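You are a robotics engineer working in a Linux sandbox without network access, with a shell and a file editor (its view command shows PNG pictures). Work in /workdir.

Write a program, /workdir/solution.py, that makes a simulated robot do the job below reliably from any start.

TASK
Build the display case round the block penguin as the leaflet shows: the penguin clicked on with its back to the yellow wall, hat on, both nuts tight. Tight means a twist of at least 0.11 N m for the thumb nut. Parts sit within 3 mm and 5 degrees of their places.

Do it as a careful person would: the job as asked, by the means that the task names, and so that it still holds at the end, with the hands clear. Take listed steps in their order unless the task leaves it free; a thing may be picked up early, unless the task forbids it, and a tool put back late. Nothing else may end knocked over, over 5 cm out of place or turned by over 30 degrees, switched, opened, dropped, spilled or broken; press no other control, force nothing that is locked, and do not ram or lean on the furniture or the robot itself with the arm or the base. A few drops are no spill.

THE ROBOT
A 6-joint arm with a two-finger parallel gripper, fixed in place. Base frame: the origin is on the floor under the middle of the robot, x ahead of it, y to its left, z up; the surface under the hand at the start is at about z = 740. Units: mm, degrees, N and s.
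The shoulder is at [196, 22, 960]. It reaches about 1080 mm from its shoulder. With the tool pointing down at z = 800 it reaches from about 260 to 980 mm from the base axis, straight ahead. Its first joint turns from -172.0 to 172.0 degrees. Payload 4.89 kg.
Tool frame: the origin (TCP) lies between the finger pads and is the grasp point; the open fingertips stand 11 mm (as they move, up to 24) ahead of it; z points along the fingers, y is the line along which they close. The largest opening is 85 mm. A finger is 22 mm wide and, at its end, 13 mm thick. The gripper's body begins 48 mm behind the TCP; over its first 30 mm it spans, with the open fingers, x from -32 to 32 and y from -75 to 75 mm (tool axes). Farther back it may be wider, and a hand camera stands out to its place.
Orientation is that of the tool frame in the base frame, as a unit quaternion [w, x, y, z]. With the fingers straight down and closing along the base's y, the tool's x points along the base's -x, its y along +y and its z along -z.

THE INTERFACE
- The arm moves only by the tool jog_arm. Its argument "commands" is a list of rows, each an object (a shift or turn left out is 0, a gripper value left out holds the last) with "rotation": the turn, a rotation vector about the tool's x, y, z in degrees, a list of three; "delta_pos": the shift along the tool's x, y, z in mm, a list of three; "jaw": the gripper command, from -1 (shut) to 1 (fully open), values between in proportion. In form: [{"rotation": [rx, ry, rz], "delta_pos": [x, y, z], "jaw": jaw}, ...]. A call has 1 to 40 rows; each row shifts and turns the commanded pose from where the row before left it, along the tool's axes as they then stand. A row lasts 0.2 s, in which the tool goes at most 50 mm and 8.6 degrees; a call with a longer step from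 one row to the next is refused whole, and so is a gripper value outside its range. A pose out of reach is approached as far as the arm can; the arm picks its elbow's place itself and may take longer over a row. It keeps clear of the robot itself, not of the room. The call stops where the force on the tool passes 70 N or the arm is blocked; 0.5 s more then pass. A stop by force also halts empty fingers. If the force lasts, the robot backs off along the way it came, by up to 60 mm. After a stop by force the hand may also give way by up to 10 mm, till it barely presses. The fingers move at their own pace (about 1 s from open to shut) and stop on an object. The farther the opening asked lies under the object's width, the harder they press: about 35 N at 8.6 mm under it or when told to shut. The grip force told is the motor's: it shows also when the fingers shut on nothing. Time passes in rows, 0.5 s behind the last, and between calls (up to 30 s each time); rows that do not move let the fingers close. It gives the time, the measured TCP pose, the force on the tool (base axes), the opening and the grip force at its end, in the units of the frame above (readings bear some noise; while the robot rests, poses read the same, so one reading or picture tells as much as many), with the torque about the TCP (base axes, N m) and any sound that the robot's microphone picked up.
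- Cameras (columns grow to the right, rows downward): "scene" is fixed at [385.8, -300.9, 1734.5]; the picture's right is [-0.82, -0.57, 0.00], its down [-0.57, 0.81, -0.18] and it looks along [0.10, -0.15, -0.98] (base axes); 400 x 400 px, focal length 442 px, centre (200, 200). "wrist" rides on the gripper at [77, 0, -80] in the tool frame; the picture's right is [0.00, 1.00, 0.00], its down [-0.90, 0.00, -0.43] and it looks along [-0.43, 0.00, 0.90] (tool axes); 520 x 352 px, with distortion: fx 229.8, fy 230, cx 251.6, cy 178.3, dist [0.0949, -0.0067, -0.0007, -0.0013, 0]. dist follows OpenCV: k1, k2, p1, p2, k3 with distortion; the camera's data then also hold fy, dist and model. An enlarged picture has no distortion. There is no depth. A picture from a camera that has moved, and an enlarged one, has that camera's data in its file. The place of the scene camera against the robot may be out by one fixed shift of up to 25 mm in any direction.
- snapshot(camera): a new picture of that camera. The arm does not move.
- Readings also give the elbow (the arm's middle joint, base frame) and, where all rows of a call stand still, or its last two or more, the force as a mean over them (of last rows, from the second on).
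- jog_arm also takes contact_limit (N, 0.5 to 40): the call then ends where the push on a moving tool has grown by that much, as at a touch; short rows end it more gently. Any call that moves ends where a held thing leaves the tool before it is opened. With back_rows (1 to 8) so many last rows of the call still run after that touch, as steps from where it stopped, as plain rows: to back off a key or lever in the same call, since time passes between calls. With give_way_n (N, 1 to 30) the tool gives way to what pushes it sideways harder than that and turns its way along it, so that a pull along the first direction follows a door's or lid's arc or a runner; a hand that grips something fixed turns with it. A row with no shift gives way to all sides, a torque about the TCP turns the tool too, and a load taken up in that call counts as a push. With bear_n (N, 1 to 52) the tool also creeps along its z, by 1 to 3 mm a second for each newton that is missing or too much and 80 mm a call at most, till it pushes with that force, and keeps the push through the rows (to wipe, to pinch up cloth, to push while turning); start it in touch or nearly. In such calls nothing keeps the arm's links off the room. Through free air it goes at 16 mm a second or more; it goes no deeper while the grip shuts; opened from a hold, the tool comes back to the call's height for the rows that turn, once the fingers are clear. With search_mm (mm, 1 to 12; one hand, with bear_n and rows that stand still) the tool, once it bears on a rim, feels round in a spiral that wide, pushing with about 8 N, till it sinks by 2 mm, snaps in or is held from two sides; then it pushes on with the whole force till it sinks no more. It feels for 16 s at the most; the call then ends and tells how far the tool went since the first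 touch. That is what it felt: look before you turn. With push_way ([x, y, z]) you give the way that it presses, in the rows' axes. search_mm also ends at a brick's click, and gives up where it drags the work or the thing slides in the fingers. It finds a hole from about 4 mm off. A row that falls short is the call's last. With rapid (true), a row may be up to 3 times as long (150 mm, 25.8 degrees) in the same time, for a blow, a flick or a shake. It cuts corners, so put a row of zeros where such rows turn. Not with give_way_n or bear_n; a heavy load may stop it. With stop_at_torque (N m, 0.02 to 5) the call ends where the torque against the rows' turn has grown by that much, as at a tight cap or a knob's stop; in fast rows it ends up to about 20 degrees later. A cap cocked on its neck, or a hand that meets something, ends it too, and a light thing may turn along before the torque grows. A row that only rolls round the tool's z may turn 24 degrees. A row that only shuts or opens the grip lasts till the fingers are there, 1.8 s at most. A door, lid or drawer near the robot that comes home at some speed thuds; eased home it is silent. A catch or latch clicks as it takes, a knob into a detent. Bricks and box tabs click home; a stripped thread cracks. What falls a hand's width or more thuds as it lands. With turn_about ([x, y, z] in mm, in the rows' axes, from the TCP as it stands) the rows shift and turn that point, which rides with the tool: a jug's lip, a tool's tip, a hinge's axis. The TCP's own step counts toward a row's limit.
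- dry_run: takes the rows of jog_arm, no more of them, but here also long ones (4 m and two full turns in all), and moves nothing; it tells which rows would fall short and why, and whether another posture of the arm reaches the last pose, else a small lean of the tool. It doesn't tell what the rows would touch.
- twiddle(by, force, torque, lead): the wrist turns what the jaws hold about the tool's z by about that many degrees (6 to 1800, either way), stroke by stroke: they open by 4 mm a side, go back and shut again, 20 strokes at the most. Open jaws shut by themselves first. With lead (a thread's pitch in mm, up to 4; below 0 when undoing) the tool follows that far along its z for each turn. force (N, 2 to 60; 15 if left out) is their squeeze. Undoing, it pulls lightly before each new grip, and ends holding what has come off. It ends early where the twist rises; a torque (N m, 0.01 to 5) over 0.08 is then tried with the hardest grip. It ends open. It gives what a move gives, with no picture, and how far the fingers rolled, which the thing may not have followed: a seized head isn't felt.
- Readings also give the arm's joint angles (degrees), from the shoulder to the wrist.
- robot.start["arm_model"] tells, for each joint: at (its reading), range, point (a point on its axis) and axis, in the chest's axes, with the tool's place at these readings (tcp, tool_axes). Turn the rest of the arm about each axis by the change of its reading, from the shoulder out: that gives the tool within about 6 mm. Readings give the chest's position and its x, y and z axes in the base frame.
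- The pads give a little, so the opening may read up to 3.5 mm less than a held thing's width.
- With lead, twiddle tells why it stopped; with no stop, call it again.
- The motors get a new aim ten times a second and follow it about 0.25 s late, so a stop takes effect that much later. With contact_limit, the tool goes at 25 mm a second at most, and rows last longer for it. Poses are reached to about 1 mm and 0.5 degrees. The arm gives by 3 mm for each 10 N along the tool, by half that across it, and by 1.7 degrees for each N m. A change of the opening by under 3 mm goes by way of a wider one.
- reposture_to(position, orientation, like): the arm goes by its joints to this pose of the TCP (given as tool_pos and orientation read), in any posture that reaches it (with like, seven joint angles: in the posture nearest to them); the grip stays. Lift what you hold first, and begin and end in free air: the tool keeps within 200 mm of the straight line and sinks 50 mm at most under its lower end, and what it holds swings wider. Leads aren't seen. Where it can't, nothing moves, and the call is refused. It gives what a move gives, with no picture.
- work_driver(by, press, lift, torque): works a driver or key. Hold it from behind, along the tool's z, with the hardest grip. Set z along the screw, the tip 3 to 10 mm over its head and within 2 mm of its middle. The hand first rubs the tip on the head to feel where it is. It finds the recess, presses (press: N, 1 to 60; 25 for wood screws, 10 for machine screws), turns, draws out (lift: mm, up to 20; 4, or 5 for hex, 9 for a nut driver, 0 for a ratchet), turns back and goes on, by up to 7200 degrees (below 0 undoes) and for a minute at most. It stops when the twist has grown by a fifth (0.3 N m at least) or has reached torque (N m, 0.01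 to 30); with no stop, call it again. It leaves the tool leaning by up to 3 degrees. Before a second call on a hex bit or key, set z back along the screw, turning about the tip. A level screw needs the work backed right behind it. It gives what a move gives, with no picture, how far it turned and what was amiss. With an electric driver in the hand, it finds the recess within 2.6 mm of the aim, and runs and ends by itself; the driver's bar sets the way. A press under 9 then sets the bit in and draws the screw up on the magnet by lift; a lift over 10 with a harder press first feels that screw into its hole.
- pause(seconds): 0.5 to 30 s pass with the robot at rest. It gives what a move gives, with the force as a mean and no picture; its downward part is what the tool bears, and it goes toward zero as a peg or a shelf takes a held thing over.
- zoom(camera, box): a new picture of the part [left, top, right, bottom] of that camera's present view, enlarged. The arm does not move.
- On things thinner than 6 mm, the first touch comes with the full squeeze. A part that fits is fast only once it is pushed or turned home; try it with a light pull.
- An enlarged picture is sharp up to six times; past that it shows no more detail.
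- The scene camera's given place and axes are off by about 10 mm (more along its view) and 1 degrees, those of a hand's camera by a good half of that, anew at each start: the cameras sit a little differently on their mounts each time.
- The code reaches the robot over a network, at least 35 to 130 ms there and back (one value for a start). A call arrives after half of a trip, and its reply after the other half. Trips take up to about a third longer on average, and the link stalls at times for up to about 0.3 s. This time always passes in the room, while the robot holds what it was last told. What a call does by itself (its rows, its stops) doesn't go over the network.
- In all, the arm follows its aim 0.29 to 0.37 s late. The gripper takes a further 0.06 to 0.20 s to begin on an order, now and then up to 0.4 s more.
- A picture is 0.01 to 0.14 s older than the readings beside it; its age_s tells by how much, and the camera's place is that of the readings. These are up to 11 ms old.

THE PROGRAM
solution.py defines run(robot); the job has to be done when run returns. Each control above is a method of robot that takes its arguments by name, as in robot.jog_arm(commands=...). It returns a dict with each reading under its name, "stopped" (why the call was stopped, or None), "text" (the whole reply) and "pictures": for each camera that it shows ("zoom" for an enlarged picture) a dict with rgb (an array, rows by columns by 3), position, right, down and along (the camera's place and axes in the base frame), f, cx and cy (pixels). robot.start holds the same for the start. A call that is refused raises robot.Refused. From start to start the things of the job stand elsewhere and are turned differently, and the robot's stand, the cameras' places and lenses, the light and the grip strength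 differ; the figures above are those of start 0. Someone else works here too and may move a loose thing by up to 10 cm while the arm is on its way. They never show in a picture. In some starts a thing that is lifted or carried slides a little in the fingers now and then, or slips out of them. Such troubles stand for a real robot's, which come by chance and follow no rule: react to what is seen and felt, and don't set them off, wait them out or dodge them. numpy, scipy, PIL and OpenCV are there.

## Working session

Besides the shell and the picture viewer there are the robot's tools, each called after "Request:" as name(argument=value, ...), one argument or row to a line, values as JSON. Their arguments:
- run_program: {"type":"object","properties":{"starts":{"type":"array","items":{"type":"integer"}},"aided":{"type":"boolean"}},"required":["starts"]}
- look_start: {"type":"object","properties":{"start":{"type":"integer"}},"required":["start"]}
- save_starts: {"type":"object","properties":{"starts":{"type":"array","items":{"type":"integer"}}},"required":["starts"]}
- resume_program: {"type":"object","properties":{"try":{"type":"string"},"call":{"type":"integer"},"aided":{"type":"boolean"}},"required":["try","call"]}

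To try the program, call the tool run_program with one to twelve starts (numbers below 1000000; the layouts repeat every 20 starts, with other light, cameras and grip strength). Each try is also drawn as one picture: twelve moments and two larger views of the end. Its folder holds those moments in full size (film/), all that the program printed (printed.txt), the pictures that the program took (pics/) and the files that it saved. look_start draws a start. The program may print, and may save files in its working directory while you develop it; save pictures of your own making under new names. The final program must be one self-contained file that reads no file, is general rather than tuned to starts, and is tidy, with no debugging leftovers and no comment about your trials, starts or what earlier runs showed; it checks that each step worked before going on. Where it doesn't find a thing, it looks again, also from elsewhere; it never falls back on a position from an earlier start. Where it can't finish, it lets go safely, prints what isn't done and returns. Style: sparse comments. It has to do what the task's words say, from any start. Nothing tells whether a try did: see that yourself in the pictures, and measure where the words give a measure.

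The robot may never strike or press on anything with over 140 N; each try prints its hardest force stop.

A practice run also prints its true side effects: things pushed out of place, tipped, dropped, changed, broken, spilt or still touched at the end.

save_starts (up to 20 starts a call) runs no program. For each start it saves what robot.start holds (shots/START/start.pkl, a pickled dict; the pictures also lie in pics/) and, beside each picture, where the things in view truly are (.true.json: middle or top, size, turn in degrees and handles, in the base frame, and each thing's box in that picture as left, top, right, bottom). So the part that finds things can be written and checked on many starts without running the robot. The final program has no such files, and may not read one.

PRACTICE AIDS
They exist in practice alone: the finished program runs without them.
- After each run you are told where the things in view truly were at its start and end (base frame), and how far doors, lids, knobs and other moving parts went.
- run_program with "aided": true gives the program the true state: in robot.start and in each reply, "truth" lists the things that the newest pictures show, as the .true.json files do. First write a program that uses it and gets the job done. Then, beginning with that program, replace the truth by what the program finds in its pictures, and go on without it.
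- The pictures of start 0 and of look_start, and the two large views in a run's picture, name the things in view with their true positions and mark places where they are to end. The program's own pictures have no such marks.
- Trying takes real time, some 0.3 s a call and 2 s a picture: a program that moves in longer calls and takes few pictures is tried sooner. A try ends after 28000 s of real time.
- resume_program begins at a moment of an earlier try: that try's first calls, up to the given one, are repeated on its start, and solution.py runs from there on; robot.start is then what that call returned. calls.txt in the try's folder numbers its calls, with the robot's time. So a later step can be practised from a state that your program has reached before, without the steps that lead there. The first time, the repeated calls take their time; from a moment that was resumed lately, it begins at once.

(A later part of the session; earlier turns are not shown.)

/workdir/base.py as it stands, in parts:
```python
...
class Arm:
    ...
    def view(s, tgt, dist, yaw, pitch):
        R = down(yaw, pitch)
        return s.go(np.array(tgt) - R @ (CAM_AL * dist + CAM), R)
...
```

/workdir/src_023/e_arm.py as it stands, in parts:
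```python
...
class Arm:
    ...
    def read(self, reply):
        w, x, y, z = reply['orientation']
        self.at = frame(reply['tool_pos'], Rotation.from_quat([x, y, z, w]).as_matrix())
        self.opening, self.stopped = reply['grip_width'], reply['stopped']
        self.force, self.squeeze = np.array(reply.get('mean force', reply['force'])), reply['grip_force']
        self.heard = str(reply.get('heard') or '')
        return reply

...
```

```bash
cd /workdir && cat src/d_find.py src/e_arm.py
```

```text
# ---------------------------------------------------------------- finding things by colour

SHADES = dict(dark=0, gold=1, hole=1, red=2, wood=3, board=4, floor=4, white=4, peg=4, metal=5, pane=6)
TELLING = np.array([1, 1, 1, 1, 0.3, 0.3, 1])


def ramp(x, zero, one):
    return np.clip((x - zero) / (one - zero), 0, 1)


def guess_white(view):
    pixels = view.smooth[::4, ::4].reshape(-1, 3)
    pixels = pixels[pixels.sum(1) > np.median(pixels.sum(1))]
    tint = np.ptp(pixels, axis=1) / pixels.max(1)
    return np.median(pixels[tint < np.percentile(tint, 40)], axis=0)


def silhouette(view, points, grow=0):
    mask = np.zeros(view.rgb.shape[:2], np.uint8)
    points = points[apply(inv(view.pose), points)[:, 2] > 5]
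    if len(points) > 2:
        hull = cv2.convexHull(np.rint(np.clip(view.project(points), -4000, 4000)).astype(np.int32))
        cv2.fillConvexPoly(mask, hull, 1)
        if grow:
            cv2.polylines(mask, [hull], True, 1, 2 * grow + 1)
    return mask > 0


class Shades:
    """How much each pixel looks like each material, and where that is not owed to known things."""

    def __init__(self, view, white, known=(), held=()):
        self.view, self.blurs = view, {}
        c = view.smooth / white
        level = c.max(2) + 0.03
        warm, red = (c[..., 0] - c[..., 2]) / level, (c[..., 0] - c[..., 1]) / level
        plain, lit = ramp(np.abs(warm), 0.2, 0.1), ramp(level, 0.42, 0.6)
        cyan = cv2.blur(0.41 * warm - red, (3, 3))
        slope = np.tensordot([1j, 1], np.gradient(np.log(c.mean(2) + 0.05)), 1)
        grain = ndimage.uniform_filter(slope ** 2 / (np.abs(slope) ** 2 + 0.02 ** 2), int(view.f / 40) | 1)
        self.grain = (grain / (np.abs(grain) + 1e-6)).astype(np.complex64).ravel()
        self.maps = np.array([
            (1 - lit) * ramp(warm, 0.5, 0.3),
            ramp(warm, 0.36, 0.5) * ramp(red, 0.45, 0.33) * ramp(level, 0.12, 0.25),
            ramp(red, 0.25, 0.42),
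            ramp(warm, 0.1, 0.2) * ramp(warm, 0.6, 0.45) * ramp(level, 0.3, 0.5),
            plain * lit,
            ramp(np.abs(warm), 0.3, 0.2) * ramp(level, 0.2, 0.35) * ramp(np.abs(grain), 0.1, 0.5),
            ramp(level, 0.3, 0.45) * ramp(warm, 0.3, 0.2) * ramp(cyan - np.median(cyan), 0.007, 0.017)], np.float32)
        self.open = np.ones_like(self.maps)
        solids = [(apply(T, s.points), s.colour) for model, T in known for s in model.solids]
        for P, colour in sorted(solids, key=lambda s: s[0][:, 2].max() + 999 * (s[1] == 'pane')):
            if colour != 'pane':
                self.open[:, silhouette(view, P)] = np.ptp(P[:, 2]) < 30
            near = silhouette(view, P, int(4 * view.f / np.linalg.norm(P[0] - view.eye)) + 1)
            self.open[SHADES[colour], near] = 0
            self.open[SHADES['metal'], near] *= colour == 'pane'
        for model, T in [(hand_model(round(view.opening), False), view.hand), *held]:
            for s in model.solids:
                self.open[:, silhouette(view, apply(T, s.points), 3)] = 0
        self.open[:, [0, -1]] = self.open[:, :, [0, -1]] = 0
        self.maps *= self.open

    def blurred(self, shade, size):
        if (shade, size) not in self.blurs:
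            self.blurs[shade, size] = cv2.blur(self.maps[shade], (size, size)).ravel()
        return self.blurs[shade, size]

    def pixels(self, X):
        h, w = self.open.shape[1:]
        scale = self.view.f / np.maximum(X[..., 2], 1)
        u, v = (np.clip(X[..., k] * scale + self.view.c[k] + 0.5, 0, n - 1).astype(int) for k, n in enumerate((w, h)))
        return v * w + u


def match_board(shades, middle):
    """Matches the plain board, its racks and the wood round it to the picture laid flat."""
    cell = 5.0
    plan = lattice(np.arange(-66, 67) * cell, np.arange(-37, 38) * cell)
    inset = (BOARD_HALF - np.abs(plan[..., :2])).min(2)
    pattern = np.where(inset < 0, -1, np.where(inset < 30, 1, 0.2))
    to_rack = RACKS.depth(plan.reshape(-1, 3) + [0, 0, 5])[:, RACKS.colours == 'wood'].min(1).reshape(inset.shape)
    pattern = np.where(to_rack < 2.5, -4, np.where(to_rack < 16, 2.4, pattern))
    ground = lattice(np.arange(-126, 127) * cell, np.arange(-97, 98) * cell)
    plain = (shades.maps[SHADES['board']] - shades.maps[SHADES['wood']]).ravel()
    found = []
    for yaw in range(0, 360, 3):
        T = shift(*middle) @ turn(z=yaw)
        flat = plain[shades.pixels(apply(inv(shades.view.pose) @ T, ground))]
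        _, score, _, at = cv2.minMaxLoc(cv2.matchTemplate(flat, pattern.astype(np.float32), cv2.TM_CCORR))
        found.append((score / np.abs(pattern).sum(), T @ shift(*(np.array(at) - 60) * cell)))
    return max(found, key=lambda f: f[0])


class Appearance:
    """A model's surface points with their shades, and for many ways of seeing it their weights and a rim round it."""

    def __init__(self, model):
        spacing = np.sqrt(len(model.surface(model.radius / 8)[0]) / 400) * model.radius / 8
        points, normals, colours = model.surface(spacing)
        z, angle = np.linspace(-0.995, 0.995, 160), np.arange(160) * 2.39996
        self.ways = np.c_[np.sqrt(1 - z ** 2) * np.cos(angle), np.sqrt(1 - z ** 2) * np.sin(angle), z]
        eyes = model.centre + 9 * model.radius * self.ways
        weights = np.array([np.maximum(normals @ way, 0) * (model.cast(eye, points + 0.1 * normals).min(1) > 1)
                            for way, eye in zip(self.ways, eyes)], np.float32)
        self.points, self.shade = points.astype(np.float32), np.array([SHADES[c] for c in colours])
        which = np.unique(colours, return_inverse=True)[1]
        weights *= TELLING[self.shade] / np.sqrt(np.bincount(which, weights.mean(0))[which] + 0.1)
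        weights *= (self.shade != SHADES['metal']) | (np.abs(normals[:, 2]) < 0.5)
        self.weights, self.main = weights, np.bincount(self.shade, weights.sum(0)).argmax()
        self.rims = np.array([self.rim(model, way) for way in self.ways], np.float32)

    @staticmethod
    def rim(model, way, count=24):
        across = unit(np.cross(way, [0.6, 0.8, 0]))
        loop = model.corners[ConvexHull(model.corners @ np.c_[across, np.cross(way, across)]).vertices]
        sides = np.roll(loop, -1, 0) - loop
        ends = np.cumsum(np.linalg.norm(np.cross(sides, way), axis=1))
        at = np.interp((np.arange(count) + 0.5) / count * ends[-1], np.r_[0, ends], np.arange(len(loop) + 1))
        k = at.astype(int)
        return loop[k] + sides[k] * (at - k)[:, None] + unit(np.cross(sides[k], way)) * (4 + model.radius / 15)


appearance = functools.cache(Appearance)


def likeness(model, poses, shades):
    """For each pose, how well the colours agree with the model and end round it (0 to 1)."""
    if len(poses) > 3000:
        return np.concatenate([likeness(model, poses[i:i + 3000], shades) for i in range(0, len(poses), 3000)])
    look = appearance(model)
    agree, seen, whole, spill = np.zeros((4, len(poses)))
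    for s in shades:
        M = (inv(s.view.pose) @ poses).astype(np.float32)
        R, p = M[:, :3, :3].transpose(0, 2, 1), M[:, None, :3, 3]
        centre = model.centre @ R + p[:, 0]
        way = (np.einsum('nij,nj->ni', R, -centre) @ look.ways.T).argmax(1)
        at = s.pixels(look.points @ R + p)
        value, w = s.maps.ravel()[at + look.shade * s.grain.size], look.weights[way]
        if model is POST:  # it is told by the lines that run along it
            axis = unit(R[:, 2, :2] - centre[:, :2] / centre[:, 2:] * R[:, 2, 2:]) @ [1, -1j]
            value = value * np.maximum(-(s.grain[at] * axis[:, None].astype(np.complex64) ** 2).real, 0) ** 2
        shown = (w * s.open.ravel()[at + look.shade * s.grain.size]).sum(1)
        agree, seen, whole = agree + (w * value).sum(1), seen + shown, whole + w.sum(1) / len(shades)
        spill += shown * s.maps[look.main].ravel()[s.pixels(look.rims[way] @ R + p)].mean(1)
    return (agree - 0.7 * spill) / np.maximum(seen, 0.7 * whole)


def polish(model, T, shades, sigma, rounds=6):
    """The best pose near T by a shrinking random search; sigma is in the base's axes."""
    rng = np.random.default_rng(0)
    pool, sigma = T[None], np.array(sigma, float)
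    for _ in range(rounds):
        tries = pool[rng.integers(len(pool), size=200)]
        steps = rng.normal(size=(200, 6)) * sigma
        centres = tries[:, :3, :3] @ model.centre + tries[:, :3, 3] + steps[:, :3]
        tries[:, :3, :3] = rot(steps[:, 3:]) @ tries[:, :3, :3]
        tries[:, :3, 3] = centres - tries[:, :3, :3] @ model.centre
        pool = np.vstack([pool, tries])
        score = likeness(model, pool, shades)
        pool, sigma = pool[np.argsort(-score)[:8]], sigma * 0.65
    return score.max(), pool[0]


def search(model, attitudes, spots, shades, count, tilt=0.0):
    """The best few different poses, with the model's middle over one of the spots (on their ground)."""
    main, poses = appearance(model).main, []
    for R in attitudes:
        middles = spots + [0, 0, ((model.centre - model.corners) @ R[2]).max()]
        promise = np.zeros(len(spots))
        for s in shades:
            size = int(model.radius * s.view.f / np.linalg.norm(spots.mean(0) - s.view.eye)) + 1
            promise += s.blurred(main, size)[s.pixels(apply(inv(s.view.pose), middles))]
        middles = middles[np.argsort(-promise)[:min(int((promise > 0.05).sum()), 30000 // len(attitudes))]]
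        poses.append(np.tile(frame(R=R), (len(middles), 1, 1)))
        poses[-1][:, :3, 3] = middles - R @ model.centre
    poses, found, step = np.vstack(poses), [], model.radius / 10
    score = likeness(model, poses, shades) if len(poses) else []
    while len(found) < count and len(poses):
        T = poses[score.argmax()]
        found.append(polish(model, T, shades, [step, step, 1 + tilt / 3, tilt, tilt, 8]))
        apart = np.linalg.norm((poses - T) @ [*model.centre, 1], axis=1) > 0.6 * model.radius
        apart |= (poses[:, :3, :3] * T[:3, :3]).sum((1, 2)) < 2.7
        poses, score = poses[apart], score[apart]
    return sorted(found, key=lambda f: -f[0])


# ---------------------------------------------------------------- the arm and its camera

DOWN = frame(R=np.diag([-1.0, 1.0, -1.0]))
WRIST_BACK, WRIST_RANGE, SPAN = 242.0, 168.0, 797.0


class Failed(Exception):
    pass


class Moved(Failed):
    """The plinth is not where it was."""


def facing(p, heading, pitch=0.0):
    """The hand pointing down with its camera looking along heading; pitch raises the view."""
    return shift(*p) @ turn(z=heading) @ DOWN @ turn(y=-pitch)


def raised(T, dz):
    return shift(z=dz) @ T


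def lean_of(T):
    return np.degrees(np.arccos(np.clip(-T[2, 2], -1, 1)))


def jaw_for(opening):
    return float(np.clip(opening / 42.5 - 1, -1, 1))


class Arm:
    def __init__(self, robot):
        self.robot = robot
        self.read(robot.start)
        self.aim = self.at.copy()
        model = robot.start['arm_model']
        self.pivot = np.array(model['point'][0][:2])
        self.side = (np.array(model['tcp'][:2]) - self.pivot) @ model['axis'][1][:2]
        self.shoulder_height = robot.start['chest position'][2]

    def read(self, reply):
        w, x, y, z = reply['orientation']
        self.at = frame(reply['tool_pos'], Rotation.from_quat([x, y, z, w]).as_matrix())
        self.opening, self.stopped = reply['grip_width'], reply['stopped']
        self.force, self.squeeze = np.array(reply.get('mean force', reply['force'])), reply['grip_force']
        self.heard = str(reply.get('heard') or '')
        return reply

    def unrolled(self, p, way):
        """The hand at p, pointing that way, with the last joint at zero."""
        x, y = (p - WRIST_BACK * way)[:2] - self.pivot
        angle = np.arctan2(y, x) - np.arcsin(np.clip(self.side / np.hypot(x, y), -1, 1))
        across = unit(np.cross([-np.sin(angle), np.cos(angle), 0], way))
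        return frame(p, np.c_[across, np.cross(way, across), way])

    def roll(self, T):
        return yaw_of(inv(self.unrolled(T[:3, 3], T[:3, 2])) @ T)

    def stretch(self, T):
        """How far the arm's upper two links have to span."""
        wrist = apply(self.unrolled(T[:3, 3], T[:3, 2]), [100, 0, -WRIST_BACK])
        out = np.sqrt(max(((wrist[:2] - self.pivot) ** 2).sum() - self.side ** 2, 0))
        return np.hypot(out, wrist[2] - self.shoulder_height)

    def reaches(self, T):
        return abs(self.roll(T)) < WRIST_RANGE and 200 < self.stretch(T) < SPAN

    def rows(self, start, goal, step):
        """Rows along a straight line, on which the last joint keeps within its range."""
        ends = np.array([[*T[:3, 3], *T[:3, 2], self.roll(T)] for T in (start, goal)])
        for count in itertools.count(int(max(gap(start, goal) / step, np.ptp(ends[:, 6]) / 12)) + 1):
            poses = [self.unrolled(s[:3], unit(s[3:6])) @ turn(z=s[6]) for s in np.linspace(*ends, count + 1)]
            steps = [inv(a) @ b for a, b in zip(poses, poses[1:])]
            if max(np.linalg.norm(rotvec(D)) for D in steps) < 8.4:
                return [dict(delta_pos=D[:3, 3].tolist(), rotation=rotvec(D).tolist()) for D in steps]

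    def move(self, *poses, step=40.0, settle=1, opening=None, **options):
        """Goes through the poses; False if the arm was stopped on the way."""
        rows = [row for a, b in zip((self.aim, *poses), poses) for row in self.rows(a, b, step)]
        rows += [{}] * settle
        if opening is not None:
            rows[0]['jaw'] = jaw_for(opening)
        heard = ''
        for i in range(0, len(rows), 40):
            self.read(self.robot.jog_arm(commands=rows[i:i + 40], **options))
            heard += self.heard
            if self.stopped:
                break
        self.heard = heard
        self.aim = self.at.copy() if self.stopped or 'bear_n' in options else poses[-1].copy()
        return not self.stopped

    def grip(self, opening):
        self.read(self.robot.jog_arm(commands=[dict(jaw=jaw_for(opening)), {}, {}]))


class Camera:
    """The wrist camera: on_hand is its stated mount, error what calibration adds to that."""

    def __init__(self, robot, arm):
        self.robot, self.arm = robot, arm
        self.lens = robot.start['pictures']['wrist']
        self.on_hand, self.readings = inv(arm.at) @ stated_pose(self.lens), 1
        self.error, self.blank = np.eye(4), View(self.lens, self, arm.opening)

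    @property
    def mount(self):
        return self.on_hand @ self.error

    def pose_for(self, target, distance, heading, pitch=0.0):
        """The hand's pose that puts the target on the camera's axis."""
        T = facing((0, 0, 0), heading, pitch)
        return shift(*(target - apply(T @ self.mount, [0, 0, distance]))) @ T

    def preview(self, hand, opening):
        view = copy.copy(self.blank)
        view.stated, view.opening = hand @ self.on_hand, opening
        return view

    def shoot(self, points=None, margin=6.0):
        """An enlarged picture that takes in these points, or the whole view."""
        lens, arm = self.lens, self.arm
        size = np.array(lens['rgb'].shape[1::-1], float)
        low, high = 0 * size, size
        if points is not None:
            X = apply(inv(arm.at @ self.mount), points)
            X[:, 2] = np.maximum(X[:, 2], 20)
            xy = X[:, :2] / X[:, 2:]
            r2 = np.minimum((xy ** 2).sum(1, keepdims=True), 2)
            uv = xy * (1 + lens['dist'][0] * r2 + lens['dist'][1] * r2 ** 2) * lens['f'] + [lens['cx'], lens['cy']]
            pad = margin * lens['f'] / X[:, 2:]
            low, high = np.clip((uv - pad).min(0), 0, size), np.clip((uv + pad).max(0), 0, size)
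        half = size / 2 * np.clip(((high - low) / size).max(), 1 / 6, 0.96)
        middle = np.clip((low + high) / 2, half, size - half)
        reply = self.robot.zoom(camera='wrist', box=[int(round(v)) for v in (*(middle - half), *(middle + half))])
        view = View(reply['pictures']['zoom'], self, arm.opening)
        if self.readings < 12:
            self.readings += 1
            D = inv(view.hand) @ arm.at
            self.on_hand = frame(-D[:3, 3] / self.readings, rot(-rotvec(D) / self.readings)) @ self.on_hand
        arm.aim = view.hand  # a picture tells the hand's pose more finely than the arm's readings do
        return view
```

```bash
cd /workdir && cat src/b_models.py dbg.py; cat sl.sh; cat ed.py
```

```text
# ---------------------------------------------------------------- the parts

RGB = dict(dark=(45, 45, 48), floor=(150, 150, 148), metal=(150, 152, 160), peg=(125, 127, 135), gold=(175, 135, 30),
           red=(150, 35, 35), white=(200, 200, 200), board=(175, 175, 175), wood=(165, 120, 80), pane=(150, 165, 175),
           hole=(25, 22, 20))


@functools.cache
def colour_step(front, behind):
    if not behind:
        return np.zeros(3)
    a, b = np.array(RGB[front], float), np.array(RGB[behind], float)
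    d = a - b
    tint = d - d.mean()
    if np.linalg.norm(tint) > 45 and min(a.max(), b.max()) > 100:
        return unit(tint)
    return unit(d) if np.linalg.norm(d) > 110 else np.zeros(3)


def post_solids(x=0.0, y=0.0, z=0.0):
    return [box((x + a * 2.13, x + a * 8.9), (y + b * 2.13, y + b * 8.9), (z, z + 100), 'metal', creases=True)
            for a in (-1, 1) for b in (-1, 1)] + [
        box((x - 5.42, x + 5.42), (y - 5.42, y + 5.42), (z, z + 99.99), 'metal', creases=True)]


def rod(x, y, top):
    return lathe(x, y, [(2.4, BASE), (2.4, top - 1.5), (1.4, top)], 'metal', 12, creases=True)


# The plinth's origin is the middle of its underside; the yellow wall is on its +y side.
CORNER, BASE, FLOOR, POST_TOP, ROD_TOP = 46.0, 20.0, 24.0, 120.0, 135.4
HEAD, PEG, LID_THICK, LID_TOP = 66.0, 9.5, 5.0, 125.0
PLINTH = Model([box(61.7, 61.7, (0, BASE), 'dark', 0.6), box(44, 36.6, (BASE, FLOOR), 'floor'),
                box(36.6, 44, (BASE, FLOOR - 0.01), 'floor'),
                box(7.75, 7.75, (FLOOR, FLOOR + PEG), 'peg', 1.3, creases=True),
                box(40, (CORNER - 1.5, CORNER + 1.5), (BASE, 119), 'gold')]
               + [s for x in (-CORNER, CORNER)
                  for s in (*post_solids(x, CORNER, BASE), rod(x, CORNER, 126), rod(x, -CORNER, ROD_TOP))], 2.5)
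PENGUIN = Model([box(24.6, 16.5, (0, 42.6), 'dark'), box(16.5, 16.5, (41, HEAD + 0.5), 'dark'),
                 box(7.75, 7.75, (HEAD + 0.5, 75.8), 'peg', 1.3), box(8.6, (-24.1, -16.5), (47.5, 53.6), 'gold'),
                 box(15.5, (-16.6, -16.5), (6, 40), 'white', edges=False)]
                + [s for a in (-1, 1) for s in (box((a * 7.3, a * 24.6), (-24.1, -16.5), (0, 5.5), 'gold'),
                                                box((a * 24, a * 32.6), 8, (18, 37.2), 'dark'))], 1.5)
HAT = Model([box(16.5, 16.5, (0, 18), 'red'), box(8.6, 8.6, (18, 24), 'white')], 1.0)
POST = Model(post_solids(), 1.5)
PANE = Model([box(40, 1.5, (0, 99), 'pane', creases=True)], 0.3)
LID = Model([box(58, 58, (0, LID_THICK), 'dark'), lathe(0, 0, [(12.9, LID_THICK), (12.9, 25)], 'dark', edges=False),
             lathe(0, 0, [(13, 25), (13, 26), (12, 27)], 'gold')])
CLOSED = Model(PLINTH.solids + [Solid(s.points + [0, 0, POST_TOP], s.colour) for s in LID.solids], 2.5)
NUT = Model([lathe(0, 0, [(11.3, 3), (11.3, 13.5), (10.8, 14)], 'gold', 32),
             lathe(0, 0, [(7, 0), (7, 3)], 'gold', 12, edges=False),
             lathe(0, 0, [(2.6, 14), (2.6, 14.05)], 'hole', 16)], 1.0)

# The work board's origin is the middle of its top; +y points away from the robot, to the leaflet.
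BOARD_THICK, BOARD_HALF, RACK_HEIGHT = 8.0, np.array([300.0, 155.0]), 20.0
SLOTS, PINS = [(-200, -110), (-200, -55), (-200, 0)], [(190, -100), (260, -100)]
RACKS = Model([box((x - 44.8, x + 44.8), (y + s * 2.4, y + s * 11.8), (0, RACK_HEIGHT), 'wood')
               for x, y in SLOTS for s in (-1, 1)]
              + [lathe(x, y, [(2.4, 0), (2.4, RACK_HEIGHT)], 'metal', 6, edges=False) for x, y in PINS], 3.0)
BOARD = Model([box(*BOARD_HALF, (-BOARD_THICK, 0), 'board')] + RACKS.solids, 6.0)
KEEP_OUT = Model([box(2000, 2000, (-100, -BOARD_THICK)), box(*BOARD_HALF, (-BOARD_THICK, 0)),
                  box((345, 700), 400, (-BOARD_THICK, 45)),
                  Solid([(x, y, z) for x in (-340, 350) for y, z in ((180, -8), (315, 262), (450, 262), (450, -8))],
                        None)], 1e3)


def tip_reach(opening):
    """How far the fingertips stand ahead of the TCP."""
    return np.sqrt(57.0 ** 2 - (opening / 2 - 5.2) ** 2) - 32.3


@functools.cache
def hand_model(opening, with_camera=True):
    y, z = opening / 2, tip_reach(opening)
    solids = [box(32, 45, (-85, -48)), box(39, 42, (-260, -78))]
    if with_camera:
        solids += [box((62, 102), 18, (-112, -70)), box((30, 70), 5, (-112, -90))]
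    for s in (-1, 1):
        solids += [box(11, (s * y, s * (y + 7.5)), (z - 38, z)),
                   Solid([(a, s * (y + b), z - c) for a in (-11, 11)
                          for b, c in ((7, 4), (13.5, 4), (33, 45), (7, 45))], None),
                   box(14, (s * (y + 10), s * (y + 33)), (z - 58, z - 39)),
                   box(13.5, (s * 60, s * 75), (-95, -33), bevel=3),
                   Solid([(a, s * (b + c), d) for a in (-19.5, 19.5) for c in (-6, 6)
                          for b, d in ((y + 7.5, z - 38), (y + 7.5, z - 46), (12.7, -78))], None)]
    return Model(solids, step=1e3)


WRIST = Model([box((-48, 160), 55, (-300, -190))], 1e3)


def clearance(model, T, things, enough=12.0):
    """A lower bound of the distance between the model and the things."""
    for other, U in things:
        for a, b, M in ((model, other, inv(T) @ U), (other, model, inv(U) @ T)):
            if enough < 0 or (np.abs(apply(M, b.centre) - a.centre) > a.half + b.radius + enough).any():
                break
            P = apply(M, b.skin)
            P = P[(np.abs(P - a.centre) < a.half + enough).all(1)]
            if not len(P):
                break
            enough = min(enough, a.depth(P).min())
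    return enough


# ======== debug hooks
import pickle, time, traceback
np.set_printoptions(precision=2, suppress=True, linewidth=200)
DBG = dict(n=0, views=0, truth=None, t=0, calls=0, fits=[])
LOG = open('log.txt', 'w')
TRUE_NAMES = dict(CLOSED='case plinth', PLINTH='case plinth', LID='case lid', PENGUIN='block penguin', HAT='red bobble hat', NUT='thumb nut', POST='corner post', PANE='acrylic pane')
def P6(T):
    return 'p=%s r=%s' % (T[:3, 3], rotvec(T))
def note(*a):
    print('[%3d %.0fs]' % (DBG['calls'], DBG['t']), *a, file=LOG, flush=True)
def _name(model):
    return ([k for k, v in globals().items() if v is model] + ['model'])[0]
def _versus(model, T, truth):
    ts = [t for t in truth or [] if t['name'] == TRUE_NAMES.get(_name(model))]
    if not ts: return ''
    C = apply(T, model.corners); c = apply(T, model.centre)
    t = min(ts, key=lambda t: np.linalg.norm(t['centre'] - c))
    return 'ERR %s low %.1f yaw %.0f tilt %s' % ((c - t['centre']).round(1), C[:, 2].min() - t['foot_top_z'][0], wrap(yaw_of(T) - t["yaw"], SYMMETRY.get(model, 360)), t['tilt'])
def _overlay(m, T, v, others, ground, text):
    im = cv2.resize(v.rgb[:, :, ::-1].astype(np.uint8), None, fx=1.5, fy=1.5, interpolation=cv2.INTER_CUBIC)
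    i, o, st = visible_edges(m, T, v, others, ground)
    for u, k in zip(v.project(apply(T, m.samples[i, :3])), st.any(1)):
        cv2.circle(im, tuple(np.rint(((u + .5) * 1.5 - .5) * 8).astype(int)), 7, (0, 255, 0) if k else (255, 0, 255), -1, cv2.LINE_AA, 3)
    cv2.putText(im, text, (3, im.shape[0] - 6), 0, 0.5, (0, 0, 255), 1)
    return im
def _report(tag, model, T0, f, views, others=(), ground='board'):
    DBG['n'] += 1; name = _name(model); D = inv(T0) @ f.T
    note('f%03d' % DBG['n'], tag, name, 'v', [v.id for v in views], '%.2f n%d' % (f.share, f.count), 'd', np.r_[D[:3, 3], rotvec(D)].round(1), 'at', f.T[:3, 3].round(1), 'yaw %.1f tilt %.1f' % (yaw_of(f.T), tilt_of(f.T)), _versus(model, f.T, views[-1].truth))
    cv2.imwrite('f%03d_%s.jpg' % (DBG['n'], name), _overlay(model, f.T, views[-1], others, ground, '%s %s %.2f %d' % (tag, name, f.share, f.count)), [1, 85])
_fit = fit_edges
def fit_edges(model, T, views, sigma, reach=3.0, pivot=np.eye(4), others=(), ground='board', **kw):
    f = _fit(model, T, views, sigma, reach, pivot, others, ground, **kw)
    if DBG.get('group') is None: _report('fit', model, T, f, views, others, ground)
    else: DBG['group'].append((f, (model, T, f, views, others, ground)))
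    return f
def _grouped(cls, name):
    inner = getattr(cls, name)
    def outer(self, *a, **k):
        DBG['group'] = g = []
        try: f = inner(self, *a, **k)
        finally: DBG['group'] = None
        for x, args in g:
            if x is f: _report(name, args[0], g[0][1][1], *args[2:])
        if name == 'check_hold': note('      shares', ' '.join('%.2f/%d' % (x.share, x.count) for x, _ in g))
        return f
    setattr(cls, name, outer)
def _traced(cls, name):
    inner = getattr(cls, name)
    def outer(self, *a, **k):
        note('>', name, *[x.name for x in a if isinstance(x, Part)]); t = time.process_time()
        try: r = inner(self, *a, **k)
        except Failed as e:
            note('< FAILED', name, e); raise
        if name == 'survey':
            for p in (self.plinth, *self.parts):
                if p.T is not None and not p.placed and p.model not in (POST, PANE): note('   ', p.name, p.T[:3, 3].round(), round(yaw_of(p.T)), round(tilt_of(p.T)), _versus(p.model, p.T, sum([v.truth or [] for v in a[0]], [])))
        if name == 'calibrate': note('    camera', P6(self.camera.error), r)
        if name == 'plan' and r: note('    grasp merit %.1f open %d at %s lean %.0f' % (r.merit, r.opening, r.what.pose[:3, 3].round(), lean_of(r.what.pose)))
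        if name == 'inspect': note('    placed', r)
        if time.process_time() - t > 3: note('<', name, 'cpu %.1f' % (time.process_time() - t))
        pickle.dump(dict(board=self.board, white=self.white, error=self.camera.error, parts={p.name: (p.T, p.placed) for p in (self.plinth, *self.parts)}), open('s%03d.pkl' % DBG['views'], 'wb'))
        return r
    setattr(cls, name, outer)
_top = globals().get('Job', Bench)
for _n in ('measure', 'check_hold'):
    if hasattr(_top, _n): _grouped(_top, _n)
for _n in ('survey', 'calibrate', 'examine', 'plan', 'pick', 'insert', 'set_down', 'tighten', 'release', 'inspect', 'recover', 'review'):
    if hasattr(_top, _n): _traced(_top, _n)
_check = Job.check_hold
def check_hold(self, view, *a):
    pickle.dump(dict(model=_name(self.held.model), width=self.width, first=self.first_hold, hold=self.hold, others=[(_name(m), T) for m, T in self.blockers(view.hand, self.held)]), open('h%03d.pkl' % view.id, 'wb'))
    return _check(self, view, *a)
Job.check_hold = check_hold
_search = search
def search(model, *a, **k):
    r = _search(model, *a, **k); note('      search', _name(model), ' '.join('%.2f' % s for s, _ in r)); return r
_shoot = Camera.shoot
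def shoot(self, *a, **k):
    v = _shoot(self, *a, **k)
    DBG['views'] += 1; v.id = DBG['views']; v.truth = DBG['truth']
    pickle.dump(dict(rgb=v.rgb.astype(np.uint8), f=v.f, c=v.c, S=v.stated, opening=v.opening, on_hand=self.on_hand, error=self.error, at=self.arm.at, truth=DBG['truth']), open('v%03d.pkl' % v.id, 'wb'))
    return v
Camera.shoot = shoot
class Spy:
    def __init__(s, r):
        s.r = r; s.start = r.start; s.Refused = r.Refused; DBG['truth'] = r.start.get('truth')
    def __getattr__(s, k):
        def call(**kw):
            d = getattr(s.r, k)(**kw)
            DBG['calls'] += 1; DBG['t'] = d.get('t', DBG['t'])
            if d.get('truth'): DBG['truth'] = d['truth']
            extra = {a: b for a, b in d.items() if not a.startswith('stopped') and a not in ('stopped', 'text', 't', 'tool_pos', 'orientation', 'force', 'torque', 'grip_width', 'grip_force', 'joint angles', 'elbow', "joints allow a turn about the tool's z of", 'chest position', 'chest axes', 'truth', 'pictures', 'mean force')}
            opts = {a: b for a, b in kw.items() if a != 'commands'}
            changed = abs(d.get('grip_width', DBG.get('w', 0)) - DBG.get('w', 0)) > 1; DBG['w'] = d.get('grip_width', DBG.get('w', 0))
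            if 'tool_pos' in d and (changed or k not in ('jog_arm', 'zoom') or d['stopped'] or extra or np.linalg.norm(d['force']) > 4):
                note('   ', k, opts, '->', 'TOUCH' if 'changed by as much' in (d['stopped'] or '') else d['stopped'], d['tool_pos'], 'F', d.get('mean force', d['force']), 'M', d['torque'], 'w', d['grip_width'], d['grip_force'], extra or '')
            return d
        return call
_run = run
def run(robot):
    t, w = time.process_time(), time.time()
    try:
        _run(Spy(robot))
    except Exception:
        note(traceback.format_exc()); print("CRASH", traceback.format_exc().splitlines()[-1])
    finally:
        print('cpu %.0f wall %.0f pics %d' % (time.process_time() - t, time.time() - w, DBG['views']))
# short log
grep -v -e search -e shares -e 'fit PLINTH' -e 'fit BOARD' -e '> plan' -e '> release' runs/$1/log.txt | sed -e "s/np.float64//; s/{'contact_limit': \([0-9]*\)}/cl\1/; s/jog_arm //; s/ M \[[^]]*\]//; s/  */ /g" | cut -c1-${2:-190}
# offline hunt check
from es import *
def cases(pats):
    for run in [os.path.basename(r) for a in pats for r in sorted(glob.glob('runs/'+a+'*'))]:
        for f in sorted(glob.glob(f'runs/{run}/d*.pkl')): yield run,pickle.load(open(f,'rb'))
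if __name__=='__main__':
  ims=[]
  for run,d in cases(sys.argv[3:]):
    if d['model'] not in sys.argv[2].split(','): continue
    j=mkjob(run,d);vs=loadviews(run,d['ids'],usemount=True);p=[p for p in j.parts if p.name==d['name']][0];t=time.time()
    sh=j.shades(vs,j.things(p));m=p.model
    found=search(m,attitudes(m,True),j.spots_round(d['middle'][:3,3],130,max(m.radius/7,4),True),sh,6,12)
    t1=time.time()-t
    p.fallen=True;fits=[j.measure(p,j.variants(m,T),vs,True) for _,T in found[:4]]
    k=int(np.argmax([f.merit() for f in fits])) if fits else None
    print(run[-6:],d['ids'][0],d['name'],'|',' '.join('%.2f:e%.0f>%.2f/%d:e%.0f'%(s,err(p,vs,T)[0],f.share,f.count,err(p,vs,f.T)[0]) for (s,T),f in zip(found,fits)),'| best',k,'tilt %.0f/%s'%(tilt_of(fits[k].T),err(p,vs,fits[k].T)[2]) if fits else '','%.0f+%.0fs'%(t1,time.time()-t-t1),flush=True)
    if fits: ims.append(overlay([(m,fits[k].T)],vs[0],1))
  grid(ims,3,sys.argv[1])
```

```bash
cd /workdir && cat e14.py es.py t11.py sm.py; cat src/c_fit.py | sed -n 1,200p
```

```text
from ed import *
ims=[]
for run,i in (('023_start3',37),('023_start4',44),('023_start8',37),('023_start5',33)):
    d=pickle.load(open(f'runs/{run}/d{i:03d}.pkl','rb'));j=mkjob(run,d);v=loadviews(run,d['ids'][1:2],usemount=True)[0]
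    p=[p for p in j.parts if p.name==d['name']][0]
    s=j.shades([v],j.things(p))[0]
    g=np.log((v.smooth/d['white']).mean(2)+.05)
    g2=g-cv2.GaussianBlur(g,(0,0),2.5);z=np.tensordot([1j,1],np.gradient(g2),1)
    e=np.abs(ndimage.uniform_filter(z*z/(np.abs(z)**2+.012**2),9))
    row=[v.rgb[:,:,::-1].astype(np.uint8)]+[cv2.cvtColor((np.clip(x,0,1)*255).astype(np.uint8),cv2.COLOR_GRAY2BGR) for x in (s.maps[5],e)]
    row[1][s.open[5]==0]=(90,0,0)
    ims+=[cv2.resize(x,None,fx=.8,fy=.8,interpolation=cv2.INTER_AREA) for x in row]
grid(ims,3,'v/a.png')
# offline survey check
from dev import *
import os,re,time
TN={v:k for k,v in NAMES.items()}
def mkjob(run,st):
    j=Job(FakeRobot(int(run.split('start')[1])));j.board,j.white=st['board'],st['white']
    for p in (j.plinth,*j.parts): p.T,p.placed=st['parts'][p.name]
    return j
def err(p,views,T=None):
    T=p.T if T is None else T
    if T is None: return 999,0,0
    name=[k for k in TN if globals()[k] is p.model][0];c=apply(T,p.model.centre)
    ts=[t for v in views for t in v.truth or [] if t['name']==TN[name]]
    if not ts: return -1,0,0
    t=min(ts,key=lambda t:np.linalg.norm(t['centre']-c))
    return np.linalg.norm(t['centre']-c-[0,0,1.5]),wrap(yaw_of(T)-t['yaw'],SYMMETRY[p.model]),t['tilt']
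if __name__=='__main__':
  for run in [os.path.basename(r) for a in sys.argv[1:] for r in sorted(glob.glob('runs/'+a+'*'))]:
    fs=sorted(glob.glob(f'runs/{run}/s0[1-9]*.pkl'));st=pickle.load(open(fs[0],'rb'));t=time.time()
    j=mkjob(run,st);vs=loadviews(run,[2,3,4]);j.plinth.T=None;j.reset_parts();j.survey(vs,j.plinth);e0=err(j.plinth,vs)
    vs[0].camera.error=st['error'];j.plinth.T=st['parts']['plinth'][0];j.reset_parts();j.survey(vs)
    print(run,'plinth %.0f/%.0f'%e0[:2],*['%s %.0f/%.0f'%(p.name,*err(p,vs)[:2]) for p in j.parts if p.model not in(POST,PANE)],'%.0fs'%(time.time()-t),flush=True)

REGION = Model([box(60, 60, (0, 18), 'metal', creases=True)], 6)
def _run(robot):
    job = Job(robot); arm = job.arm
    job.take_stock()
    rng = np.random.default_rng(int(abs(job.plinth.T[0, 3]) * 10))
    for k in (4, 5, 6, 2, 3, 8, 9, 1, 0, 7):
        part = job.parts[k]
        try:
            if not job.examine(part): continue
            job.pick(part, job.plan(part))
            put = job.best_goal(part, job.hold, job.width, job.seats(part), True)
            goal = raised(put.what, part.entry + 28) @ inv(job.hold)
            up, over = job.aloft(arm.aim), job.aloft(goal)
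            arm.move(up, step=20, settle=0)
            rows = arm.rows(up, over, 40); n = int(rng.integers(0, len(rows)))
            rows = rows[:n + 3] + [{}] * 3
            rows[max(n - 2, 0)]['jaw'] = jaw_for(job.width + 6)
            arm.read(robot.jog_arm(commands=rows)); arm.aim = arm.at.copy()
            at = arm.at @ job.hold; old = part.T
            job.held = None
            way = old[:3, 3] - at[:3, 3]; way[2] = 0
            part.T = None
            dummy = Part('x', REGION); dummy.T = frame(np.r_[(at[:3, 3] + unit(way) * min(50, np.linalg.norm(way)))[:2], job.board[2, 3]])
            pts = apply(dummy.T, box(110, 110, (0, 60)).points)
            poses = [job.view_pose(dummy.T[:3, 3], h, p) for h in range(0, 360, 30) for p in (-14, 6)]
            poses = [U for U in poses if job.possible(U, OPEN)]
            seen = np.array([job.sight(U, OPEN, REGION, dummy.T, job.blockers(U)) for U in poses], float); views = []
            while len(views) < 3 and poses:
                rolls = np.array([abs(arm.roll(U) - arm.roll(arm.aim)) for U in poses])
                views.append(job.look(poses[np.argmax(seen * (1 - rolls / 900))], pts, 0))
                other = [(U @ job.camera.mount)[:3, 2] @ views[-1].pose[:3, 2] < 0.9 for U in poses]
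                poses, seen = list(itertools.compress(poses, other)), seen[other]
            ts = [t for v in views for t in v.truth if t['name'] == TRUE_NAMES[_name(part.model)]]
            note('DROP', part.name, [v.id for v in views], dummy.T[:2, 3].round(), 'stop', at[:3, 3].round(), {(*map(float, t['centre']), t['yaw'], t['tilt']) for t in ts})
            pickle.dump(dict(name=part.name, model=_name(part.model), ids=[v.id for v in views], middle=dummy.T, board=job.board, white=job.white, parts={p.name: (p.T, p.placed) for p in (job.plinth, *job.parts)}), open('d%03d.pkl' % views[0].id, 'wb'))
        except Failed as e:
            note('FAILED', e); job.recover(part)
            if job.held: arm.grip(85); job.held = None
# compact summary of runs
import sys,re,glob,numpy as np
for pat in sys.argv[1:]:
  for run in sorted(glob.glob(f'/workdir/runs/{pat}*')):
    L=open(run+'/log.txt').read().splitlines();out=[];cur=None;row=''
    print('==',run.split('/')[-1],[l.split('] ',1)[1].strip() for l in L if 'camera p' in l])
    for l in L:
        m=re.match(r'\[ *(\d+) (\d+)s\] (.*)',l)
        if not m: continue
        c,t,b=m.groups();b=b.strip()
        m=re.match(r'> (examine|pick|insert|set_down|tighten|inspect|recover|survey|review) ?(.*)',b)
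        if m:
            if m[1]=='examine' and m[2]!=cur: cur=m[2];row+=f'\n [{c}] {cur}:'
            elif m[1] in('set_down','recover','survey','examine'): row+=f' {m[1].upper()}[{c}]'
            stage=m[1]
        b=b.replace('CLOSED','PLINTH')
        m=re.match(r'(f\d+) (\w+) (\w+) v \[.*?\] ([\d.]+) n(\d+) d \[(.*?)\] at.*?tilt ([\d.]+) ?(?:ERR \[(.*?)\] low \S+ yaw (\S+) tilt (\S+))?',b)
        if m and cur and m[3] not in('BOARD',) and stage!='tighten':
            d=np.array(m[6].split(),float);e=np.array(m[8].split(),float)-[-.5,-.3,-1.5] if m[8] else np.zeros(3)
            dt=float(m[7])-float(m[10]) if m[8] else 0
            tag=m[3][:2].lower() if m[3]=='PLINTH' else {'measure':'m','check_hold':'h'}.get(m[2],stage[0].upper())
            if m[3]!='PLINTH' or float(m[4])<.65 or np.abs(d).max()>1.5: row+=f' {tag}{float(m[4])*100:.0f}'
            if m[2]=='check_hold' and np.abs(d).max()>1.5 or m[3]=='PLINTH' and np.abs(d).max()>1.5: row+='<'+' '.join('%.0f'%x for x in d)+'>'
            if np.hypot(*e[:2])>1.6 or abs(e[2])>2 or abs(dt)>1.7: row+=f'!{m[1]}('+' '.join('%.1f'%x for x in e)+' t%.0f)'%dt
        if b.startswith('grasp'): row+=' {'+b[12:]+'}' if 'lean 0' not in b or float(b.split()[2])<9 else ''
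        if 'FAILED' in b: row+=f' **[{c}] {b[9:]}**'
        m=re.match(r"jog_arm \{(.*?)\} -> (.*?) \[.*?F \[(.*?)\].* w (\S+) \S+ ?(.*)",b)
        if m and (m[2]!='None' or m[5]): row+=' ('+m[1].replace("'contact_limit': ",'L')+('' if m[2]=='TOUCH' else ' '+m[2].replace('None','-'))+(' '+m[5].replace("{'heard': ",'').strip("'}") if m[5] else '')+')'
        m=re.match(r"twiddle .*? -> (.*?) \[.*'fingers rolled': (\d+)",b)
        if m: row+=f" tw{m[2]}"+('' if m[1]=='None' else 'T' if 'rose to the torque' in m[1] else ':'+m[1])
        if b=='placed False': row+=' NOTPLACED'
    print(row.strip('\n'))


# ---------------------------------------------------------------- pictures and edge fitting

class View:
    """A wrist picture, with the hand's pose and the camera's corrected mount."""

    def __init__(self, picture, camera, opening):
        self.camera, self.opening = camera, opening
        self.rgb = np.asarray(picture['rgb'], np.float32)
        self.smooth = cv2.GaussianBlur(self.rgb, (0, 0), 0.7)
        self.f, self.c = picture['f'], np.array([picture['cx'], picture['cy']]) - 0.5
        self.stated = stated_pose(picture)

    @property
    def hand(self):
        return self.stated @ inv(self.camera.on_hand)

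    @property
    def pose(self):
        return self.stated @ self.camera.error

    @property
    def eye(self):
        return self.pose[:3, 3]

    def project(self, P):
        X = apply(inv(self.pose), P)
        return X[..., :2] / np.maximum(X[..., 2:], 1e-3) * self.f + self.c

    def rays(self, uv):
        d = (np.asarray(uv, float) - self.c) / self.f
        return np.concatenate([d, np.ones_like(d[..., :1])], -1) @ self.pose[:3, :3].T

    def on_plane(self, uv, z):
        d = self.rays(uv)
        return self.eye + d * (z - self.eye[2]) / d[..., 2:]

    def inside(self, uv, margin=2):
        h, w = self.rgb.shape[:2]
        return (uv.min(-1) > margin) & (uv[..., 0] < w - 1 - margin) & (uv[..., 1] < h - 1 - margin)

    def unhidden(self, P, others=()):
        free = np.ones(len(P), bool)
        for model, T in [(hand_model(round(self.opening), False), self.hand), *others]:
            free &= model.cast(apply(inv(T), self.eye), apply(inv(T), P), 0.6).min(1) > 1
        return free


def stated_pose(picture):
    u, _, vt = np.linalg.svd(np.array([picture['right'], picture['down'], picture['along']], float).T)
    return frame(picture['position'], u @ vt)


def sample(image, uv):
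    uv = uv.astype(np.float32)
    return cv2.remap(image, uv[..., 0], uv[..., 1], cv2.INTER_LINEAR, borderMode=cv2.BORDER_REPLICATE)


def visible_edges(model, T, view, others, ground):
    """Edge points to be seen: index, outward direction and the colour step (zero if unknown)."""
    eye = apply(inv(T), view.eye)
    S = model.samples
    ray = unit(S[:, :3] - eye)
    front1, front2 = (ray * S[:, 6:9]).sum(1) < 0, (ray * S[:, 9:12]).sum(1) < 0
    outline = front1 != front2
    crease = front1 & front2 & (S[:, 13] > 0) & ((S[:, 6:9] * S[:, 9:12]).sum(1) < 0.5)
    index = np.flatnonzero((outline | crease) & view.inside(view.project(apply(T, S[:, :3])), 4)
                           & (np.abs((ray * S[:, 3:6]).sum(1)) < 0.995))
    S, ray, outline = S[index], ray[index], outline[index]
    P, own = S[:, :3], S[:, 12].astype(int)
    out = unit(np.cross(ray, S[:, 3:6]))
    out *= np.sign((out * (S[:, 6:9] + S[:, 9:12])).sum(1) + 1e-9)[:, None]
    inner, outer = model.cast(eye, P - 0.03 * out), model.cast(eye, P + 0.03 * out)
    reach = np.linalg.norm(P - eye, axis=1)
    keep = np.isfinite(inner.min(1)) & (inner.argmin(1) == own) & ((outer.min(1) - 1) * reach > -0.8)
    behind = np.where(np.isfinite(outer.min(1)), model.colours[outer.argmin(1)], ground or '')
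    apart = (np.minimum(outer.min(1), 9) - 1) * reach > 1.5
    step = np.array([colour_step(a, b) for a, b in zip(model.colours[own], behind)]).reshape(-1, 3)
    step[~outline] = 0
    keep &= step.any(1) | ((S[:, 13] > 0) & (apart | ~outline)) | ((behind == '') & outline)
    keep &= view.unhidden(apply(T, P), others)
    return index[keep], out[keep], step[keep]


class Profiles:
    """The edge strength across each visible model edge, and how a change of pose moves it."""

    def __init__(self, model, T, view, reach, pivot, others, ground):
        self.index, out, step = visible_edges(model, T, view, others, ground)
        S = model.samples[self.index]
        to_camera = inv(view.pose) @ T
        X = apply(to_camera, S[:, :3])
        uv = view.project(apply(T, S[:, :3]))
        along = unit(view.project(apply(T, S[:, :3] + 0.1 * S[:, 3:6])) - uv)
        normal = along[:, ::-1] * [1, -1]
        normal *= np.sign(((view.project(apply(T, S[:, :3] + 0.1 * out)) - uv) * normal).sum(1))[:, None]
        self.pixel = X[:, 2] / view.f
        self.uv, self.normal = uv, normal
        g = np.c_[normal, -(normal * X[:, :2]).sum(1) / X[:, 2]]
        h = g @ (to_camera @ pivot)[:3, :3]
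        self.J = np.c_[h, np.radians(np.cross(apply(inv(pivot), S[:, :3]), h)), -g, -np.radians(np.cross(X, g))]
        self.offsets = np.linspace(-reach, reach, 81)
        if not len(S):
            self.strength = np.zeros((0, 81))
            return
        at = uv[:, None] + normal[:, None] * (self.offsets / self.pixel[:, None])[..., None]
        half = np.maximum(0.7, reach / 60 / self.pixel)[:, None, None] * normal[:, None]
        change = sum(sample(view.smooth, at - half + k * along[:, None])
                     - sample(view.smooth, at + half + k * along[:, None]) for k in (-2, 0, 2)) / 3
        known = step.any(1)[:, None]
        strength = np.where(known, np.maximum((change * step[:, None]).sum(2), 0), np.linalg.norm(change, axis=2))
        self.strength = strength * view.inside(at, 1)


class Fit:
    def __init__(self, T, share, count, spread):
        self.T, self.share, self.count, self.spread = T, share, count, spread

    def good(self, share=0.6, count=25):
        return self.share >= share and self.count >= count

    def merit(self):
        return self.share * self.count


def best_shift(J, strength, offsets, sigma):
    """The pose change that lays most edges on strong picture edges, by a shrinking random search."""
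    rng = np.random.default_rng(0)
    cell = offsets[1] - offsets[0]
    score = strength / (0.5 * strength.max(1, keepdims=True) + 0.5 * strength + 5)
    rows = np.arange(len(J))
    pool, spread = np.zeros((1, 6)), np.minimum(sigma, 0.5 * offsets[-1] / (np.sqrt((J ** 2).mean(0)) + 1e-9))
    for width, count in ((5, 2500), (5, 800), (3, 800), (3, 600), (1, 500), (1, 400)):
        table = ndimage.uniform_filter1d(ndimage.maximum_filter1d(score, width, axis=1), 3, axis=1)
        table = np.pad(table, ((0, 0), (1, 1)))
        pool = np.vstack([pool, pool[rng.integers(len(pool), size=count)] + rng.normal(size=(count, 6)) * spread])
        at = np.clip(np.rint((pool @ J.T - offsets[0]) / cell).astype(int) + 1, 0, table.shape[1] - 1)
        total = table[rows, at].mean(1) - 0.002 * ((pool / sigma) ** 2).sum(1)
        pool, spread = pool[np.argsort(-total)[:12]], spread * 0.5
    return pool[0]


def nearest_peaks(strength, offsets, expected, width):
    left, mid, right = strength[:, :-2], strength[:, 1:-1], strength[:, 2:]
    peak = (mid >= left) & (mid > right) & (mid > 3)
    where = offsets[1:-1] + (offsets[1] - offsets[0]) * 0.5 * (right - left) / np.maximum(2 * mid - left - right, 1e-6)
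    merit = peak * mid * np.exp(-0.5 * ((where - expected[:, None]) / width[:, None]) ** 2)
    rows, k = np.arange(len(mid)), merit.argmax(1)
    return where[rows, k], np.where(merit[rows, k] > 0.05, mid[rows, k], 0)


def fit_edges(model, T, views, sigma, reach=3.0, pivot=np.eye(4), others=(), ground='board', prior=None,
              calibrate=False, tight=0.25):
    """Fits the model's pose to the pictures. sigma bounds shift and turn in the pivot's axes."""
    sigma = np.maximum(sigma, 1e-3)
    prior, camera = T if prior is None else prior, views[0].camera
    free = 12 if calibrate else 6
    weight0 = 1 / np.r_[sigma, 6, 6, 6, 1, 1, 1][:free] ** 2
    stages = [(reach, True)] * (reach > 1.6) + [(reach / 2.5, True)] * (reach > 5)
    stages += [(min(reach, 2.0), False), (1.2, False)]
    for span, search in stages:
        sets = [Profiles(model, T, v, span, pivot, others, ground) for v in views]
        J, strength, pixel = [np.concatenate([getattr(s, k) for s in sets]) for k in ('J', 'strength', 'pixel')]
        if len(J) < 8:
            return Fit(T, 0.0, 0, np.full(6, np.inf))
        offsets, J = sets[0].offsets, J[:, :free]
        D, E = inv(pivot) @ inv(T) @ prior @ pivot, inv(camera.error)
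        home = np.r_[D[:3, 3], rotvec(D), E[:3, 3], rotvec(E)][:free]
        delta = np.zeros(free)
        if search and not calibrate:
            few = slice(None, None, len(J) // 500 + 1)
            delta[:6] = best_shift(J[few], strength[few], offsets, sigma)
        first = span / 2 if calibrate else max(span / 6, 0.4)
        for width in np.geomspace(first, tight if span < 2.1 else first / 2, 6):
            width = np.hypot(width, 0.4 * pixel)
            where, height = nearest_peaks(strength, offsets, J @ delta, 1.5 * width)
            miss = (where - J @ delta) / width
            w = height / (height + 12) / (1 + miss ** 2) ** 2 / (0.3 ** 2 + pixel ** 2)
            H = J.T @ (J * w[:, None]) + np.diag(weight0)
            delta = np.linalg.solve(H, J.T @ (w * where) + weight0 * home)
        T = T @ pivot @ frame(delta[:3], rot(delta[3:6])) @ inv(pivot)
        if calibrate:
            camera.error = camera.error @ frame(delta[6:9], rot(delta[9:]))
    hit = (height > 4) & (np.abs(where - J @ delta) < np.hypot(1.4 * tight, 0.7 * pixel))
    return Fit(T, hit.mean(), int(hit.sum()), np.sqrt(np.diag(np.linalg.inv(H)))[:6])
```

```bash
cd /workdir && export OMP_NUM_THREADS=1 && python3 - <<'E'
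import re
s=open('src/d_find.py').read()
s=s.replace("""        slope = np.tensordot([1j, 1], np.gradient(np.log(c.mean(2) + 0.05)), 1)
        grain = ndimage.uniform_filter(slope ** 2 / (np.abs(slope) ** 2 + 0.02 ** 2), int(view.f / 40) | 1)
""","""        grey = np.log(c.mean(2) + 0.05)
        slope = np.tensordot([1j, 1], np.gradient(grey - cv2.GaussianBlur(grey, (0, 0), 2.5)), 1)
        grain = ndimage.uniform_filter(slope ** 2 / (np.abs(slope) ** 2 + 0.012 ** 2), int(view.f / 40) | 1)
""")
open('src/d_find.py','w').write(s)
E
sh mk.sh dbg.py; cat dev.py | head -40; (nohup python3 ed.py v/post.png POST 023 > ed_post.txt 2>&1 &)
```

```text
import pickle,glob,sys
def load(*names):
    src=''.join(open(f'/workdir/src/{n}').read() for n in names)
    return compile(src,'solution_src','exec')
exec(load('a_geom.py','b_models.py','c_fit.py','d_find.py','e_arm.py','f_bench.py','g_job.py'))
np.set_printoptions(precision=2,suppress=True,linewidth=170)
class Cam:
    def __init__(s,start):
        q=start['orientation'];H=frame(start['tool_pos'],Rotation.from_quat([*q[1:],q[0]]).as_matrix())
        s.stated=inv(H)@stated_pose(start['pictures']['wrist']);s.mount=s.stated.copy()
def overlay(items,v,sc=2,others=(),ground='board'):
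    im=cv2.resize(v.rgb[:,:,::-1].astype(np.uint8),None,fx=sc,fy=sc,interpolation=cv2.INTER_CUBIC)
    for m,T in items:
        i,o,st=visible_edges(m,T,v,others,ground)
        for u,k in zip(v.project(apply(T,m.samples[i,:3])),st.any(1)):
            cv2.circle(im,tuple(np.rint(((u+.5)*sc-.5)*8).astype(int)),9,(0,255,0) if k else (255,0,255),-1,cv2.LINE_AA,3)
    return im
def grid(ims,cols,out):
    H=max(i.shape[0] for i in ims);W=max(i.shape[1] for i in ims)
    r=[np.pad(i,((0,H-i.shape[0]),(0,W-i.shape[1]),(0,0))) for i in ims]
    while len(r)%cols:r.append(r[0]*0)
    cv2.imwrite(out,np.vstack([np.hstack(r[i:i+cols]) for i in range(0,len(r),cols)]))
def dimfit(build,D,keys,T,views,sig,cal=False,spans=(3,2,1.2,1,1),ground='board',width=None):
    cam=views[0].camera
    for span in spans:
        m=build(D);Js=[];S=[];px=[]
        from scipy.spatial import cKDTree
        def key(S): 
            t=S[:,3:6]; return np.c_[S[:,:3],S[:,12]*10,np.abs(t)]
        ms=[]
        for k in keys:
            m2=build({**D,k:D[k]+1e-3});d=(m2.samples[cKDTree(key(m2.samples)).query(key(m.samples))[1],:3]-m.samples[:,:3])/1e-3
            d[np.abs(d).max(1)>5]=0;ms.append(d)
        for v in views:
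            p=Profiles(m,T,v,span,np.eye(4),(),ground)
            cols=[]
            cols=[(p.J[:,:3]*d[p.index]).sum(1) for d in ms]
            Js.append(np.column_stack([p.J]+cols));S.append(p.strength);px.append(p.pixel)
        J=np.vstack(Js);S=np.vstack(S);px=np.concatenate(px)
        w0=1/np.r_[np.maximum(sig,1e-3),np.array([6,6,6,1,1,1])*(1 if cal else 1e-4),[3]*len(keys)]**2
```

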